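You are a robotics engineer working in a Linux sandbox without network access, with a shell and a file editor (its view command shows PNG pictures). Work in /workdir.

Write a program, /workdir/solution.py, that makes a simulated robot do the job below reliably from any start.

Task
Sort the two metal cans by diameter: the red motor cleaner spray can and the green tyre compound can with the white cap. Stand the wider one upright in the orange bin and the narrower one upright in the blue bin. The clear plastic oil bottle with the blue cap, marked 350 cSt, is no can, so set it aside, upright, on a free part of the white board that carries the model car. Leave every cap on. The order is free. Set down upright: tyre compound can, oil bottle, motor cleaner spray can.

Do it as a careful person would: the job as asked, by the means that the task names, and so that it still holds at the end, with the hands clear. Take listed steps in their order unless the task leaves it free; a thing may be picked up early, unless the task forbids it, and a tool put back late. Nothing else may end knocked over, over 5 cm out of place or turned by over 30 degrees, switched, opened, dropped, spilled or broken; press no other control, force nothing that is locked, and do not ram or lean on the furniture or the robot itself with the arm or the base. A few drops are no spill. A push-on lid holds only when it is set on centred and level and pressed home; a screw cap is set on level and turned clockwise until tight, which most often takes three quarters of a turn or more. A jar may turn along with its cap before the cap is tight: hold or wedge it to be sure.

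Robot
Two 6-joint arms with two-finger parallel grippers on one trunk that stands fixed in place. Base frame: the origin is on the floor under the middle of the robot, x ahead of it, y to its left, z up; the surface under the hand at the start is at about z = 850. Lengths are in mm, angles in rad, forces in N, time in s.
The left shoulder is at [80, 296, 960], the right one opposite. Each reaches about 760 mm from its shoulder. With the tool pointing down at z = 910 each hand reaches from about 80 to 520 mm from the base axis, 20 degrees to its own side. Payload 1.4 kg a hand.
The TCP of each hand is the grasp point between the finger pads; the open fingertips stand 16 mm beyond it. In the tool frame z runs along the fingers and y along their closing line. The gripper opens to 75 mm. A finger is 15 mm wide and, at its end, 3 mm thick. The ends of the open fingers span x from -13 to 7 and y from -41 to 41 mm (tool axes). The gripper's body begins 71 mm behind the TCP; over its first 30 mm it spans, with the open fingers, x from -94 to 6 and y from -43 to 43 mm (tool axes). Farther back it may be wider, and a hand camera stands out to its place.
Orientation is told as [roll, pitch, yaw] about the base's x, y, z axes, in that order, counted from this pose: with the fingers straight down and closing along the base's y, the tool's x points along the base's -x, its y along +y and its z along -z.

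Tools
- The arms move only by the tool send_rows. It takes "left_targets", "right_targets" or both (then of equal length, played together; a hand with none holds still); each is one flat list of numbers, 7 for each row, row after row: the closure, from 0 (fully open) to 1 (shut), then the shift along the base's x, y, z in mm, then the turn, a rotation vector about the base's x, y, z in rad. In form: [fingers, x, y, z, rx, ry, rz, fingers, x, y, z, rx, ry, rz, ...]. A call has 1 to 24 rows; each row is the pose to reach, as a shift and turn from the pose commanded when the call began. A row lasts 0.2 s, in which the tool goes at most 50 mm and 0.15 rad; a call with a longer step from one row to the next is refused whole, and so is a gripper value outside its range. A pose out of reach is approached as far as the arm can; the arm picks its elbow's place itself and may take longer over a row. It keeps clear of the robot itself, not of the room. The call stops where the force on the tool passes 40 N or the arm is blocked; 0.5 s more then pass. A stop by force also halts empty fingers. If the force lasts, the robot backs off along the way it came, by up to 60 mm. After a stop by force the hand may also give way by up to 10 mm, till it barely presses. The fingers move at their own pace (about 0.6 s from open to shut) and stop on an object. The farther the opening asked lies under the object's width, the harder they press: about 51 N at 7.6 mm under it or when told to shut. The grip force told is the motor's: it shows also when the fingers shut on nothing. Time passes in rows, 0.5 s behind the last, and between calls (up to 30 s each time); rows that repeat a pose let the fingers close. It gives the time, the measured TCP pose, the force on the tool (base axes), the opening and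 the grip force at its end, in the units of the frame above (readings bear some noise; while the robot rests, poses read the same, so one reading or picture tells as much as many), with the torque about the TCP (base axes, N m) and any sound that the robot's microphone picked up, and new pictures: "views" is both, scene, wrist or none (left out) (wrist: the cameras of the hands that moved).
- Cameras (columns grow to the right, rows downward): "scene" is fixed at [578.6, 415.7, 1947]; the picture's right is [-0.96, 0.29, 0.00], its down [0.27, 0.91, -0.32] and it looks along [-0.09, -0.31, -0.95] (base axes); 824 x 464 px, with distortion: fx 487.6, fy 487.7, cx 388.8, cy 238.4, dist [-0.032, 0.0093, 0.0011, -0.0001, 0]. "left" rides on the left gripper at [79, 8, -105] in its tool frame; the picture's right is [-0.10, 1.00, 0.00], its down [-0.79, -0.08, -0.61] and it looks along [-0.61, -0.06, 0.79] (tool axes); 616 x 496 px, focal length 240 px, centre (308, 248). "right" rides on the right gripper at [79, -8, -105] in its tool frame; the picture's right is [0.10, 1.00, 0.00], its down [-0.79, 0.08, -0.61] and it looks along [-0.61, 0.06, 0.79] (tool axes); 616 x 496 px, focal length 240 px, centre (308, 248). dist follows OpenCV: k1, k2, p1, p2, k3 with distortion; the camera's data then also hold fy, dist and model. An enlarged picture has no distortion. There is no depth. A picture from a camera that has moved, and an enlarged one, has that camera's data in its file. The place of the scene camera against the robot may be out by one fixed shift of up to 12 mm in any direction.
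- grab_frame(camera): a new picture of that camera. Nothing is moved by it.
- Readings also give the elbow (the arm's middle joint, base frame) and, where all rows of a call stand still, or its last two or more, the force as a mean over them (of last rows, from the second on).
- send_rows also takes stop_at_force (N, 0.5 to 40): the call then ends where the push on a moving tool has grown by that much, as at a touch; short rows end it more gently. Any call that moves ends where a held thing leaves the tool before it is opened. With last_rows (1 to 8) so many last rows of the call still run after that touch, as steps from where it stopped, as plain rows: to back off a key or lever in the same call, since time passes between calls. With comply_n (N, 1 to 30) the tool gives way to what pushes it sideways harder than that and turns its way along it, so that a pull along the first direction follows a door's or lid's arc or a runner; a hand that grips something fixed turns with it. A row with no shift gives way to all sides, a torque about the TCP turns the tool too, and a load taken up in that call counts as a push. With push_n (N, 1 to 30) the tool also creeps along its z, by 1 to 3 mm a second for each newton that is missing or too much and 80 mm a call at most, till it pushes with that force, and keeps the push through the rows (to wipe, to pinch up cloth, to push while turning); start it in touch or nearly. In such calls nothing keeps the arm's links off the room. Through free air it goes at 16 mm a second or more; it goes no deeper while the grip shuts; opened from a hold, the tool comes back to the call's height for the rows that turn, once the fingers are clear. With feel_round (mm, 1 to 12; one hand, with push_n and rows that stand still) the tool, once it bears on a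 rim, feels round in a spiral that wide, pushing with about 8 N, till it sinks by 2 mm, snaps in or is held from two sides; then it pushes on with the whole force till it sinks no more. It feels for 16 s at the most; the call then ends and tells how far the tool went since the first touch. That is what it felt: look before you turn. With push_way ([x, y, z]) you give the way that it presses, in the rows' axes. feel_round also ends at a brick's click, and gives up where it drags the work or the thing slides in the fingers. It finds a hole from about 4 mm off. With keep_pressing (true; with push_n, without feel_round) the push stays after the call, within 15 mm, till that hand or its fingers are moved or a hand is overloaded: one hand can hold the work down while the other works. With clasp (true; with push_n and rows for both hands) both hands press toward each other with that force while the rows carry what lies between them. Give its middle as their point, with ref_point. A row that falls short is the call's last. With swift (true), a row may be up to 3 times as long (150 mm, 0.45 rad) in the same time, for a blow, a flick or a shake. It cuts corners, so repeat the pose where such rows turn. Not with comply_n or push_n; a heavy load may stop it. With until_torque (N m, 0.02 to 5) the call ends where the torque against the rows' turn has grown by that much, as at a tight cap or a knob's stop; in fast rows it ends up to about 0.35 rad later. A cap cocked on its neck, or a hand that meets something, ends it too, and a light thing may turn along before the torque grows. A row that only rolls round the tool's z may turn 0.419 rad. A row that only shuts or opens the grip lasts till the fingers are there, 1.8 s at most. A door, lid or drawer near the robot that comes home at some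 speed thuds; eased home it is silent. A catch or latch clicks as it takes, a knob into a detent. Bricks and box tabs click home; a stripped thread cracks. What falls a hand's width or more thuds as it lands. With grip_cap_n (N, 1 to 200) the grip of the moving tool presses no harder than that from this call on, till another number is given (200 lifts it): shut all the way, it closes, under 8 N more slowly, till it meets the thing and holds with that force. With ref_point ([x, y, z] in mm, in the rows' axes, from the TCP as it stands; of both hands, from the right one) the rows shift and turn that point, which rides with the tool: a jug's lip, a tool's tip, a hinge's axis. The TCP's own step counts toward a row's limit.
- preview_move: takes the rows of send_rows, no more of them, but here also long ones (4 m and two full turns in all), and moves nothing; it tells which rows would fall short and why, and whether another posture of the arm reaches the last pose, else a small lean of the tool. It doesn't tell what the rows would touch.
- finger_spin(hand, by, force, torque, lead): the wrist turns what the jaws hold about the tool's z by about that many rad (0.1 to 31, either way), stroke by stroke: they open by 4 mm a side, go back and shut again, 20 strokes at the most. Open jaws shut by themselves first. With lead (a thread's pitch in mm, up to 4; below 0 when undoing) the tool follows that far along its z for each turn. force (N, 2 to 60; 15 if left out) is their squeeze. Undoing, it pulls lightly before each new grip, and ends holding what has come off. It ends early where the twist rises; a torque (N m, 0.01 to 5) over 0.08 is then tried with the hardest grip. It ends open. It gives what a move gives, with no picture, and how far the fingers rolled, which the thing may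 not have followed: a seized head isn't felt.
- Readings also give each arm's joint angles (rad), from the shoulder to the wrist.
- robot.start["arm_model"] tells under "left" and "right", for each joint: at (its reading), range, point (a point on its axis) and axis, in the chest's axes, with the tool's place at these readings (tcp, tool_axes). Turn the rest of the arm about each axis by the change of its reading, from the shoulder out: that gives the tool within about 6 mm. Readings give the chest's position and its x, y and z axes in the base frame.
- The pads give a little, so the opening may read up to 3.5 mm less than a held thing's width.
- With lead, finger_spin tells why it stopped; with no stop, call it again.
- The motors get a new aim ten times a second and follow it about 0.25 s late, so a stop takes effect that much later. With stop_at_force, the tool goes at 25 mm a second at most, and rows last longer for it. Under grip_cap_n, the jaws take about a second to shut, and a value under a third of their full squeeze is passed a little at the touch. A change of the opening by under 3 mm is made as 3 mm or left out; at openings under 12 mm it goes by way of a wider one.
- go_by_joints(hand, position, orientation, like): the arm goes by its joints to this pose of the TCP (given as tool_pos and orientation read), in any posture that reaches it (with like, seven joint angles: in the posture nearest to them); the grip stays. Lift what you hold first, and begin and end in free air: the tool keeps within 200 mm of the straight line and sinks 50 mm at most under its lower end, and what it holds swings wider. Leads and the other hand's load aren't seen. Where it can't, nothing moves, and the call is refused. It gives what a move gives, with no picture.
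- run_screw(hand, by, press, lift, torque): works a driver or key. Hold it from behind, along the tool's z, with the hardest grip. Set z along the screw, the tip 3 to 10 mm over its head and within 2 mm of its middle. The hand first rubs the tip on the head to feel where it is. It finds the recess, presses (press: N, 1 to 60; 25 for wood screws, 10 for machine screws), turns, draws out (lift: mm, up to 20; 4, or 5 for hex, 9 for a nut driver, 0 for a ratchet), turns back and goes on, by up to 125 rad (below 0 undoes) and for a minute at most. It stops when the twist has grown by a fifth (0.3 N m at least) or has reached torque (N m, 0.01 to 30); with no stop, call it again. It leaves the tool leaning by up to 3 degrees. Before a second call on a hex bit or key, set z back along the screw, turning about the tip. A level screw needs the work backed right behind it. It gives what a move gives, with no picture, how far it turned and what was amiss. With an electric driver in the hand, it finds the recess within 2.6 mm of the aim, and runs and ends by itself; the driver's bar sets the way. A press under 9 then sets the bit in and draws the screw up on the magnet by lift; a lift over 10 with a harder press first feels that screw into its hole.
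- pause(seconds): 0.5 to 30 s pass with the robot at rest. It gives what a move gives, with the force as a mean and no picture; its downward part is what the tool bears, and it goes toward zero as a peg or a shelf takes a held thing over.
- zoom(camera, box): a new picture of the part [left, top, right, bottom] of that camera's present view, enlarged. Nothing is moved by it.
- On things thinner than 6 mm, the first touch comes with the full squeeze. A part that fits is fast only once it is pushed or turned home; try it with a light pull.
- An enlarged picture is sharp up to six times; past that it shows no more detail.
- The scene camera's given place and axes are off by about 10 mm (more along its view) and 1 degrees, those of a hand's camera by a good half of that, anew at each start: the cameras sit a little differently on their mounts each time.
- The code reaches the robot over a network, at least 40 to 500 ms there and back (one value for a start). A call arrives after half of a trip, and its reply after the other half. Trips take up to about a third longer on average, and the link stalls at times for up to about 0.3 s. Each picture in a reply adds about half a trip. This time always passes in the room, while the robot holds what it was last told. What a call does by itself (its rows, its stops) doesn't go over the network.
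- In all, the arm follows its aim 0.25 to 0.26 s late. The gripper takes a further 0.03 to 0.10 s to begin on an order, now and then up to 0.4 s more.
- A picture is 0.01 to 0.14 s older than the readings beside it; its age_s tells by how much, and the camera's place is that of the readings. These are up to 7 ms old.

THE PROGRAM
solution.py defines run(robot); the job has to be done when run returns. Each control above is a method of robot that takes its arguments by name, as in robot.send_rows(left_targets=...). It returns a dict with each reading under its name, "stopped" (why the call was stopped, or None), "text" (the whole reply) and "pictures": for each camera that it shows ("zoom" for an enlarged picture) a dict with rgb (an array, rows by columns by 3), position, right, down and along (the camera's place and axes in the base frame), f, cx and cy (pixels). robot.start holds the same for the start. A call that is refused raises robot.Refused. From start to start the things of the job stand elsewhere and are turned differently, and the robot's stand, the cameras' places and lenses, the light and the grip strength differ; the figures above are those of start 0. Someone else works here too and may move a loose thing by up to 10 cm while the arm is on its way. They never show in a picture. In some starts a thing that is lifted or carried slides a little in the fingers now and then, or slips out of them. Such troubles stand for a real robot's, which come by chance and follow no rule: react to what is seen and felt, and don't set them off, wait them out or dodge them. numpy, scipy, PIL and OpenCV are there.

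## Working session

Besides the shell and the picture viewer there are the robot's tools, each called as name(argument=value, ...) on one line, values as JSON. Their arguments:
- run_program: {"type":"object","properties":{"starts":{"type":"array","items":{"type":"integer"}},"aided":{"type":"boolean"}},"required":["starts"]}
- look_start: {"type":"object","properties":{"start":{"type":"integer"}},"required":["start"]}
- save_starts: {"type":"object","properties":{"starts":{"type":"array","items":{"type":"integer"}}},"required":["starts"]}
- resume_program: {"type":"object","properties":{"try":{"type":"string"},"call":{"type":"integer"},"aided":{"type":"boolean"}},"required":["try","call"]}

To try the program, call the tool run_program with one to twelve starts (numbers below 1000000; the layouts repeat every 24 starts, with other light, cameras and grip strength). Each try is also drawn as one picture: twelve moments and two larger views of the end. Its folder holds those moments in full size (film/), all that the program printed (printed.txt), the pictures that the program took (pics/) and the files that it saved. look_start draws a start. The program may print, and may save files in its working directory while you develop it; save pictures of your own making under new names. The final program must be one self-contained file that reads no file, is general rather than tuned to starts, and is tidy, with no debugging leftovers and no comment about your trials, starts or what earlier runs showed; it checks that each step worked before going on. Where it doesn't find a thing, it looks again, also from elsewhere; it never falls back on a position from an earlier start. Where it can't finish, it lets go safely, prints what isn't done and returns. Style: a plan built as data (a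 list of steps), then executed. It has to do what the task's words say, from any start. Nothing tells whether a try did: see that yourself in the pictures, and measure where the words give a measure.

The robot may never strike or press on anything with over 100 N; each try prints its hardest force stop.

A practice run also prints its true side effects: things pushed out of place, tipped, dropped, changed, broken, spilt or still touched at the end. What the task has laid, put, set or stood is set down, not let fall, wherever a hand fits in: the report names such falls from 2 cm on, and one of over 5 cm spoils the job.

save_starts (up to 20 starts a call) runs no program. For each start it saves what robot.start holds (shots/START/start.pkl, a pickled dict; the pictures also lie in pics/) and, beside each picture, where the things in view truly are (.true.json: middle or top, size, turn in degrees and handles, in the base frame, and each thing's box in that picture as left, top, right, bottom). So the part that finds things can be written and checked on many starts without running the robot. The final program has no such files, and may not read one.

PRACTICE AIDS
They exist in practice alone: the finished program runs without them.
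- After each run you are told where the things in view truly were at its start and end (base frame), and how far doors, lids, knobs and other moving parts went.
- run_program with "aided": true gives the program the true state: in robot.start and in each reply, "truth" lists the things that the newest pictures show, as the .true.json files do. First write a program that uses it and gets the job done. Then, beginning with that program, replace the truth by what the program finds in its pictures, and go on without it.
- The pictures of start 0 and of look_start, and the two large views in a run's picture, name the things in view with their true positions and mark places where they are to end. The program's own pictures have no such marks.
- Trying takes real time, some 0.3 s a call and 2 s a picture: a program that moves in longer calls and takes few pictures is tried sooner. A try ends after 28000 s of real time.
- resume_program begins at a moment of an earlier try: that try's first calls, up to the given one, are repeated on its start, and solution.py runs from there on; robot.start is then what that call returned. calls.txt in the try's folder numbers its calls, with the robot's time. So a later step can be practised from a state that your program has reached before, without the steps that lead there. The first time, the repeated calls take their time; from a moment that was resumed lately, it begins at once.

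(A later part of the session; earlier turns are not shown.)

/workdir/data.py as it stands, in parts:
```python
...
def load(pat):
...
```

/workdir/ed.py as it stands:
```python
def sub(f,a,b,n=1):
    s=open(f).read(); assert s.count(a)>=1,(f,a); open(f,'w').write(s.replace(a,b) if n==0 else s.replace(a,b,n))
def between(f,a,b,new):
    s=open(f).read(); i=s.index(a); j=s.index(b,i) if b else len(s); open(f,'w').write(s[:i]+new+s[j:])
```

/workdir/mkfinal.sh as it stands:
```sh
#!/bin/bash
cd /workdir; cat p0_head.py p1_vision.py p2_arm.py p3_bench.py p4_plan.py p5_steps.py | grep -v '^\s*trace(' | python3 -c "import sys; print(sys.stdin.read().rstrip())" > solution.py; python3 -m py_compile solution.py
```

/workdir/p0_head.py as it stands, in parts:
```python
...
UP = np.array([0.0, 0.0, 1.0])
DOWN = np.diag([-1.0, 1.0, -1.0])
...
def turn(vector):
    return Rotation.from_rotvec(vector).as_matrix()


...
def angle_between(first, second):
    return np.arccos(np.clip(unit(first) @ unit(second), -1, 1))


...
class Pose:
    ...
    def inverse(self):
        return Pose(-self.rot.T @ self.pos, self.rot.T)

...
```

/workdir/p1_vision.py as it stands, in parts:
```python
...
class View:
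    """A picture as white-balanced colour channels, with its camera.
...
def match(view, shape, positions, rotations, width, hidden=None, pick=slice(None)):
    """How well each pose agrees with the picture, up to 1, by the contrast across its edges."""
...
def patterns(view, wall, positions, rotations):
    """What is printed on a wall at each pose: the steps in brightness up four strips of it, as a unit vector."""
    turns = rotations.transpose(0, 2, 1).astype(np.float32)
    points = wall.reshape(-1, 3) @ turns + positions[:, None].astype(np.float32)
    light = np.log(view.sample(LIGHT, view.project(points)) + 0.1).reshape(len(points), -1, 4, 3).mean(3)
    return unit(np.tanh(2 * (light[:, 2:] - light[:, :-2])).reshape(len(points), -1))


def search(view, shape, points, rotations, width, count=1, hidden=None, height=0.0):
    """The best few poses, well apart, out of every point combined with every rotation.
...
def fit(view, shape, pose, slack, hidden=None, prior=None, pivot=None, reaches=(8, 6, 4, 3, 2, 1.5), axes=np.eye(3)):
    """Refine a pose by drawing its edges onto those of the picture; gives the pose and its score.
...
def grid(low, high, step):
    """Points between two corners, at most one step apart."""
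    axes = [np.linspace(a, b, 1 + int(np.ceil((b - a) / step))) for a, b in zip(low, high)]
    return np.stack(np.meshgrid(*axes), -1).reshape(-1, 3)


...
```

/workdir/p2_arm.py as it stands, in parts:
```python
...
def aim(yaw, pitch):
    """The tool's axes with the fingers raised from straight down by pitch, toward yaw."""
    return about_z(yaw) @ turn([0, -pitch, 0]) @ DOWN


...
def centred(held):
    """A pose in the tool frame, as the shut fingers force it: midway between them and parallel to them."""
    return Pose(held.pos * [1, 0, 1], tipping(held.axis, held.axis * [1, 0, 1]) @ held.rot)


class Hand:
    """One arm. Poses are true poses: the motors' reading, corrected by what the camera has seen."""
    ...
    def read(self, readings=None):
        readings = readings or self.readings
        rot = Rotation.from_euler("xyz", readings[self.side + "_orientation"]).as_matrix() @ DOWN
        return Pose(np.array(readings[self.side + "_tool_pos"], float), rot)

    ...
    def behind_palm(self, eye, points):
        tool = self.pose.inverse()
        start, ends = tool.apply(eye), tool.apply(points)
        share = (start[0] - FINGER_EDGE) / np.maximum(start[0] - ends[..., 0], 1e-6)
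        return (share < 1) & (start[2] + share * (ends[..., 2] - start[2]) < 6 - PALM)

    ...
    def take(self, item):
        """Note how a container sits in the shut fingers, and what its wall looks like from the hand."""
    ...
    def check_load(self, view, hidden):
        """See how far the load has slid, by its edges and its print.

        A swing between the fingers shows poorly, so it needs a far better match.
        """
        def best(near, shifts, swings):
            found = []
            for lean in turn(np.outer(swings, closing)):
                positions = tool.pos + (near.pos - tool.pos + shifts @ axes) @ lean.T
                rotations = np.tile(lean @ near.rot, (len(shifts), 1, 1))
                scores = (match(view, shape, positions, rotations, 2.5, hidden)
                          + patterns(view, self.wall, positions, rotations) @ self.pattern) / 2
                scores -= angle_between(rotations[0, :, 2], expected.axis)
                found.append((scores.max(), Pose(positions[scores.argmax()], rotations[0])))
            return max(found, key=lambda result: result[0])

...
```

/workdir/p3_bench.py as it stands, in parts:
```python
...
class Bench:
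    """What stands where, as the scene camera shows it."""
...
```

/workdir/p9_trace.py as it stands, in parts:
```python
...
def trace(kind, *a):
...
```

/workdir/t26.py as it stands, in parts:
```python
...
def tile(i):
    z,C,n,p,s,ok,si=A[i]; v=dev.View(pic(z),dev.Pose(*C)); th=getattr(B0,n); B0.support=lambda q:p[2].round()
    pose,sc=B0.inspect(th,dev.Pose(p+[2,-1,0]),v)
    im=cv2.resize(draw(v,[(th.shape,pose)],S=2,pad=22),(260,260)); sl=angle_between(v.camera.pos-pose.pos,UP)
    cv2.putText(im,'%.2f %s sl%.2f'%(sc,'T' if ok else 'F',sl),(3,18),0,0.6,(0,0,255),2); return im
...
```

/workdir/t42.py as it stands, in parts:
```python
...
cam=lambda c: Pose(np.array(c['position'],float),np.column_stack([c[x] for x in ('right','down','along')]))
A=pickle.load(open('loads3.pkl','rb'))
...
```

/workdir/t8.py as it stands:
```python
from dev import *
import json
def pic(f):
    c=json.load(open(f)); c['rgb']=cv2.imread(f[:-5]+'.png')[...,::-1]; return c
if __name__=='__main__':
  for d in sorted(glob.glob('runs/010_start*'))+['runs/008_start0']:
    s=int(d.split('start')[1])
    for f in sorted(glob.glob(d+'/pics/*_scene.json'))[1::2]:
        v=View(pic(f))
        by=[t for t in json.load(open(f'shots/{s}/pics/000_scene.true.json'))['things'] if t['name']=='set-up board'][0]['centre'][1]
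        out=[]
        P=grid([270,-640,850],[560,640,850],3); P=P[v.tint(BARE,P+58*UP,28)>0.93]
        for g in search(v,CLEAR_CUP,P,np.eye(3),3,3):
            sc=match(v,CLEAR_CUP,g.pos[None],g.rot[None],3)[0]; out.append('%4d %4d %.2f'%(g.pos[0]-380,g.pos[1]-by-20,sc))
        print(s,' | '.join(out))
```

```bash
cd /workdir && python3 - <<'EOF'
import glob,re
for d in sorted(glob.glob('runs/0*_start*')):
    n=int(d[5:8])
    if n<14 or n in (20,30,31,32,33,34,35): continue
    try: L=open(d+'/trace.txt').read().split('\n')
    except: continue
    step='';out=[]
    for l in L:
        if l.startswith('step'): step=l.split()[1]
        if l.startswith('DROP'): break
        if l.startswith('hold'): out.append(('hold',float(l.split()[1]))) if float(l.split()[1])<14 else None
        if l.startswith('truth') and step in('lift','carry','set_down','put_back'):
            for m in re.finditer(r"\('(\w+)[^']*', \[[^\]]*\], [-\d.]+, (\d+)\)",l):
                if int(m[2])>=6: out.append((step,m[1],int(m[2])))
    if any(o[0]!='hold' for o in out) or (n>=22 and out): print(d[5:],out[:7])
EOF
cat > t44.py <<'EOF'
exec(open('t42.py').read().split("def one")[0])
import sys
for i in map(int,sys.argv[1:]):
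    a=A[i]
    B=dev.Bench(None); item=next(i for i in B.items if i.name==a['name']); M=Pose(*a['M'])
    t=Pose(np.array([400.,0,950]),aim(0.0,a['pitch']))
    H=dev.Hand(None,'left',{'left_tool_pos':t.pos,'left_orientation':Rotation.from_matrix(t.rot@DOWN).as_euler('xyz')})
    V=lambda c: View(c,t@M@cam(c).inverse())
    c0=pic(a['ref']); v=V(c0); e=t@Pose(a['h']*UP,aim(0,a['pitch'])).inverse()
    hid=lambda P: H.behind_palm(v.camera.pos,P)
    g,=search(v,item.shape,e.pos+grid([-6]*3,[6]*3,2),e.rot,2.5,1,hid)
    item.pose,_=fit(v,item.shape,g,[4,4,4,.02,.02,.01],hid,prior=e,pivot=t.pos,reaches=(4,3,2,1.5))
    H.view=lambda: v; H.take(item)
    v=V(pic(a['loads'][0][0])); near=t@dev.centred(H.held); shape=item.shape
    closing=t.rot[:,1]; axes=np.array([np.cross(closing,near.axis),closing,near.axis]); shifts=grid([-30,-2,-80],[30,2,12],2)
    print(i,a['ref'][5:18],a['name'][:3])
    for sw in np.linspace(-0.4,0.4,9):
        lean=turn(sw*closing); P=t.pos+(near.pos-t.pos+shifts@axes)@lean.T; R=np.tile(lean@near.rot,(len(P),1,1))
        m=match(v,shape,P,R,2.5,hid); p=patterns(v,H.wall,P,R)@H.pattern; k=(m+p).argmax()
        H.held=t.inverse()@Pose(P[k],R[k])
        print('  %.1f  %.2f (%.2f %.2f)'%(sw,(m+p)[k]/2,m[k],p[k]),shifts[k],'hold %.0f'%H.hold)
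EOF
python3 t44.py 342 343 175 146 168 362
```

```text
014_start13 [('carry', 'tyre', 6)]
014_start17 [('carry', 'tyre', 8)]
015_start0 [('carry', 'tyre', 6)]
015_start2 [('carry', 'tyre', 8)]
015_start20 [('lift', 'tyre', 90), ('carry', 'damper', 6), ('set_down', 'damper', 6), ('lift', 'tyre', 90), ('lift', 'tyre', 90), ('carry', 'tyre', 47), ('carry', 'tyre', 12)]
015_start4 [('carry', 'tyre', 6)]
016_start0 [('carry', 'tyre', 23)]
016_start13 [('carry', 'damper', 27)]
016_start16 [('carry', 'damper', 28)]
016_start18 [('carry', 'motor', 22)]
016_start2 [('carry', 'tyre', 6), ('carry', 'damper', 26)]
016_start6 [('lift', 'tyre', 90), ('carry', 'damper', 26)]
017_start0 [('carry', 'damper', 24), ('carry', 'damper', 26)]
017_start13 [('carry', 'damper', 25)]
017_start16 [('carry', 'damper', 23), ('carry', 'damper', 24)]
017_start18 [('carry', 'tyre', 32), ('carry', 'tyre', 34)]
017_start2 [('carry', 'tyre', 17)]
017_start22 [('carry', 'damper', 6), ('carry', 'damper', 9)]
017_start4 [('carry', 'tyre', 6), ('carry', 'tyre', 6), ('carry', 'damper', 25)]
017_start6 [('carry', 'tyre', 33), ('carry', 'tyre', 34)]
018_start0 [('carry', 'damper', 25), ('carry', 'damper', 27)]
018_start13 [('carry', 'damper', 26), ('carry', 'damper', 24)]
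018_start16 [('carry', 'damper', 20)]
018_start2 [('carry', 'tyre', 17)]
019_start13 [('carry', 'damper', 26), ('carry', 'damper', 25), ('carry', 'damper', 23)]
019_start16 [('carry', 'damper', 25), ('carry', 'damper', 27)]
019_start41 [('carry', 'tyre', 36)]
019_start43 [('carry', 'tyre', 11)]
019_start45 [('carry', 'damper', 24), ('carry', 'damper', 25)]
019_start49 [('put_back', 'tyre', 6)]
022_start57 [('carry', 'damper', 11), ('carry', 'damper', 8)]
022_start61 [('lift', 'damper', 7), ('lift', 'damper', 14), ('carry', 'damper', 15), ('carry', 'damper', 19), ('carry', 'damper', 91), ('carry', 'damper', 90)]
022_start65 [('carry', 'tyre', 8), ('carry', 'tyre', 7)]
023_start61 [('lift', 'tyre', 19), ('hold', 9.89), ('carry', 'damper', 6), ('set_down', 'damper', 7), ('carry', 'tyre', 6)]
023_start74 [('lift', 'tyre', 6), ('lift', 'tyre', 7), ('carry', 'tyre', 12), ('carry', 'tyre', 11), ('carry', 'tyre', 6), ('set_down', 'tyre', 7), ('set_down', 'tyre', 6)]
023_start77 [('hold', -9.03), ('hold', 13.39), ('set_down', 'damper', 90)]
023_start78 [('carry', 'tyre', 6)]
024_start89 [('carry', 'tyre', 7), ('carry', 'tyre', 7)]
028_start100 [('lift', 'tyre', 90), ('set_down', 'damper', 8), ('lift', 'tyre', 90), ('lift', 'tyre', 90), ('lift', 'tyre', 90), ('carry', 'tyre', 50), ('carry', 'tyre', 6)]
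028_start101 [('carry', 'tyre', 6)]
028_start109 [('carry', 'tyre', 6)]
028_start98 [('carry', 'tyre', 7)]
029_start122 [('carry', 'tyre', 7)]
029_start142 [('carry', 'damper', 6), ('carry', 'damper', 6), ('set_down', 'damper', 6)]
029_start74 [('carry', 'tyre', 8), ('carry', 'tyre', 7)]
029_start98 [('carry', 'tyre', 8), ('carry', 'tyre', 7)]
036_start144 [('carry', 'tyre', 6)]
036_start146 [('carry', 'tyre', 7)]
036_start149 [('carry', 'tyre', 6)]
036_start153 [('carry', 'damper', 9)]
037_start158 [('carry', 'tyre', 6), ('set_down', 'tyre', 6), ('set_down', 'tyre', 8)]
037_start159 [('lift', 'damper', 12), ('hold', 1.91), ('put_back', 'damper', 12), ('put_back', 'damper', 14), ('put_back', 'damper', 14), ('put_back', 'damper', 14)]
037_start161 [('carry', 'tyre', 8)]
037_start165 [('lift', 'damper', 7), ('hold', 12.22)]
037_start170 [('carry', 'tyre', 7)]
342 037_start159/ oil
  -0.4  0.68 (0.56 0.79) [-16.   0. -30.] hold -19
  -0.3  0.72 (0.61 0.84) [-14.   0. -34.] hold -9
  -0.2  0.78 (0.70 0.86) [ -2.   0. -46.] hold 5
  -0.1  0.70 (0.55 0.85) [ 14.   2. -56.] hold -5
  0.0  0.70 (0.63 0.76) [ 30.   2. -62.] hold -26
  0.1  0.66 (0.68 0.64) [  4.   2. -50.] hold 4
  0.2  0.64 (0.65 0.63) [ 12.   2. -52.] hold -0
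  0.3  0.61 (0.60 0.62) [ 14.   2. -52.] hold -3
  0.4  0.60 (0.56 0.64) [ 30.   2. -54.] hold -36
343 037_start159/ oil
  -0.4  0.63 (0.48 0.79) [ -6.   0. -16.] hold 20
  -0.3  0.67 (0.50 0.85) [ -6.   0. -18.] hold 19
  -0.2  0.71 (0.56 0.85) [  0.   0. -24.] hold 24
  -0.1  0.78 (0.70 0.86) [ -4.   0. -24.] hold 17
  0.0  0.80 (0.75 0.85) [  4.   0. -28.] hold 22
  0.1  0.73 (0.64 0.81) [ 10.   0. -30.] hold 21
  0.2  0.73 (0.64 0.82) [ 20.   2. -32.] hold 7
  0.3  0.71 (0.65 0.77) [ 28.   2. -32.] hold -7
  0.4  0.64 (0.63 0.65) [ 28.   2. -30.] hold -10
175 023_start77/p mot
  -0.4  0.23 (0.21 0.25) [-30.   0. -48.] hold -76
  -0.3  0.27 (0.26 0.28) [-30.   0. -50.] hold -58
  -0.2  0.33 (0.30 0.36) [-28.   2. -24.] hold -17
  -0.1  0.46 (0.47 0.46) [-26.   0. -30.] hold -12
  0.0  0.67 (0.72 0.61) [-24.   0. -34.] hold -9
  0.1  0.82 (0.77 0.87) [-12.   0. -44.] hold -3
  0.2  0.66 (0.68 0.64) [ -2.   0. -50.] hold -0
  0.3  0.53 (0.64 0.42) [  0.   0. -52.] hold -1
  0.4  0.52 (0.61 0.44) [  8.   0. -54.] hold 0
146 023_start61/p tyr
  -0.4  0.52 (0.40 0.65) [-18.   0.  -6.] hold -6
  -0.3  0.53 (0.41 0.65) [-14.   0. -14.] hold 6
  -0.2  0.55 (0.47 0.64) [-14.   0. -18.] hold 6
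  -0.1  0.62 (0.61 0.63) [-12.   0. -22.] hold 8
  0.0  0.68 (0.70 0.66) [ -4.   0. -28.] hold 13
  0.1  0.69 (0.72 0.66) [  4.   2. -32.] hold 17
  0.2  0.67 (0.72 0.62) [  8.   2. -34.] hold 16
  0.3  0.53 (0.55 0.51) [ 16.   2. -36.] hold 3
  0.4  0.44 (0.38 0.49) [ 20.   2. -36.] hold -6
168 023_start74/p tyr
  -0.4  0.47 (0.42 0.51) [-18.  -2.   0.] hold -12
  -0.3  0.65 (0.52 0.78) [-26.  -2.   2.] hold -18
  -0.2  0.70 (0.73 0.67) [-18.   0. -12.] hold 1
  -0.1  0.76 (0.71 0.80) [ -8.   0. -22.] hold 14
  0.0  0.75 (0.73 0.77) [  4.   2. -32.] hold 19
  0.1  0.74 (0.69 0.79) [ 12.   2. -36.] hold 9
  0.2  0.64 (0.58 0.70) [ 22.   2. -40.] hold -6
  0.3  0.49 (0.43 0.55) [ 30.   2. -40.] hold -19
  0.4  0.46 (0.40 0.51) [  4.  -2. -38.] hold 8
362 037_start165/ oil
  -0.4  0.46 (0.33 0.58) [-28.  -2.  -4.] hold -24
  -0.3  0.59 (0.42 0.75) [-20.  -2. -14.] hold -6
  -0.2  0.74 (0.68 0.81) [-12.   0. -24.] hold 2
  -0.1  0.77 (0.74 0.79) [ -4.   0. -30.] hold 8
  0.0  0.68 (0.60 0.77) [  4.   2. -34.] hold 13
  0.1  0.64 (0.58 0.71) [ 16.   2. -38.] hold 5
  0.2  0.58 (0.58 0.57) [ 22.   2. -38.] hold -4
  0.3  0.53 (0.57 0.49) [ -2.   0. -36.] hold 5
  0.4  0.46 (0.37 0.56) [ 14.   2. -38.] hold 9
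```

```bash
cd /workdir && cp p2_arm.py /tmp/p2_before.py && cat > t45.py <<'EOF'
exec(open('t42.py').read().split("if __name__")[0])
import sys
if __name__=='__main__':
    idx=[i for i,a in enumerate(A) if int(a['ref'][5:8])>=23]
    O=Pool(2).map(one,[A[i] for i in idx],chunksize=2); pickle.dump(dict(zip(idx,O)),open(sys.argv[1],'wb'))
EOF
(python3 t45.py R_base.pkl > /tmp/t45a.log 2>&1; echo done) &
sleep 8; cat > /tmp/e1.py <<'EOF'
from ed import *
sub("p2_arm.py", '''        A swing between the fingers shows poorly, so it needs a far better match.
''', '''        A swing between the fingers shows poorly, so it needs a far better match unless it comes with a long slide.
''')
sub("p2_arm.py", '''                scores -= angle_between(rotations[0, :, 2], expected.axis)
''', '''                long_slide = (expected.pos - positions) @ expected.axis > 15
                scores -= angle_between(rotations[0, :, 2], expected.axis) * np.where(long_slide, 0.2, 1)
''')
EOF
PYTHONPATH=. python3 /tmp/e1.py; wait; python3 t45.py R_var.pkl > /tmp/t45b.log 2>&1; echo finished
```

```text
Still running in the background as job /tmp/bash_jobs.1000/958b11148fec (pid 13645).
```

```bash
cd /workdir; ls -la R_*.pkl; cat /tmp/bash_jobs.1000/958b11148fec/stdout; cat /tmp/t45a.log /tmp/t45b.log | tail
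```

```text
-rw-r--r-- 1 agent agent 219089 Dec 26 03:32 R_base.pkl
done
```

```bash
cd /workdir; python3 - <<'EOF'
import pickle,numpy as np
B=pickle.load(open('R_base.pkl','rb')); V=pickle.load(open('R_var.pkl','rb'))
f=lambda o:' '.join('%d/%d/%d'%(r[5],r[6],r[7]) for r in o)
n=0
for i in B:
    b,v=B[i],V[i]
    d=max(max(abs(x[k]-y[k]) for k in (5,6,7)) for x,y in zip(b,v))
    if d>1.5: print(i,b[0][0][:12],b[0][1],'\n   base',f(b),'hold %d'%b[0][8],'\n   var ',f(v),'hold %d'%v[0][8])
    else: n+=1
print(n,'same')
print([ (i,b[0][0][:12],b[0][1],f(b)) for i,b in V.items() if max(r[6] for r in b)>10])
EOF
```

```text
340 037_start158 tyr 
   base 28/6/0 28/7/0 29/7/0 29/8/0 26/1/0 25/0/0 hold 19 
   var  17/2/-8 18/1/-8 18/1/-8 19/1/-8 19/1/-8 18/0/-8 hold 9
342 037_start159 oil 
   base 47/0/0 59/25/0 62/27/0 63/28/0 62/28/0 62/27/0 63/28/0 hold 2 
   var  45/5/-11 46/5/-11 47/5/-11 47/4/-11 47/4/-11 47/4/-11 47/4/-11 hold 3
362 037_start165 oil 
   base 33/4/0 33/4/0 33/4/0 31/2/0 32/2/0 hold 12 
   var  26/2/-8 27/1/-8 27/0/-8 26/3/-8 26/2/-8 hold 5
224 same
[(175, '023_start77/', 'mot', '40/23/2 40/23/2 40/24/2'), (217, '025_start91/', 'tyr', '0/0/0 0/0/0 0/0/0 0/0/0 0/0/0 0/3/0 0/10/0'), (240, '028_start100', 'tyr', '1/4/0 2/7/0 4/11/0 2/5/0'), (249, '028_start103', 'mot', '18/13/0 19/13/0 19/13/0 19/13/0 19/13/0 18/15/0')]
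```

```bash
cd /workdir && ./mkfinal.sh && python3 /tmp/unused.py; awk 'length>120' solution.py; grep -n -i -E "trace|truth|open\(|import " solution.py; wc -l solution.py; python3 -m pyflakes solution.py 2>&1 | head; cp solution.py final_v2.py; md5sum solution.py
```

```text
global unused run
6:from dataclasses import dataclass, field
7:from itertools import permutations, product
9:import cv2
10:import numpy as np
11:from scipy import ndimage
12:from scipy.spatial.distance import cdist
13:from scipy.spatial.transform import Rotation
1562 solution.py
python3.13: No module named pyflakes
480b2dd781341154a32bdb6bb63fe28c  solution.py
```

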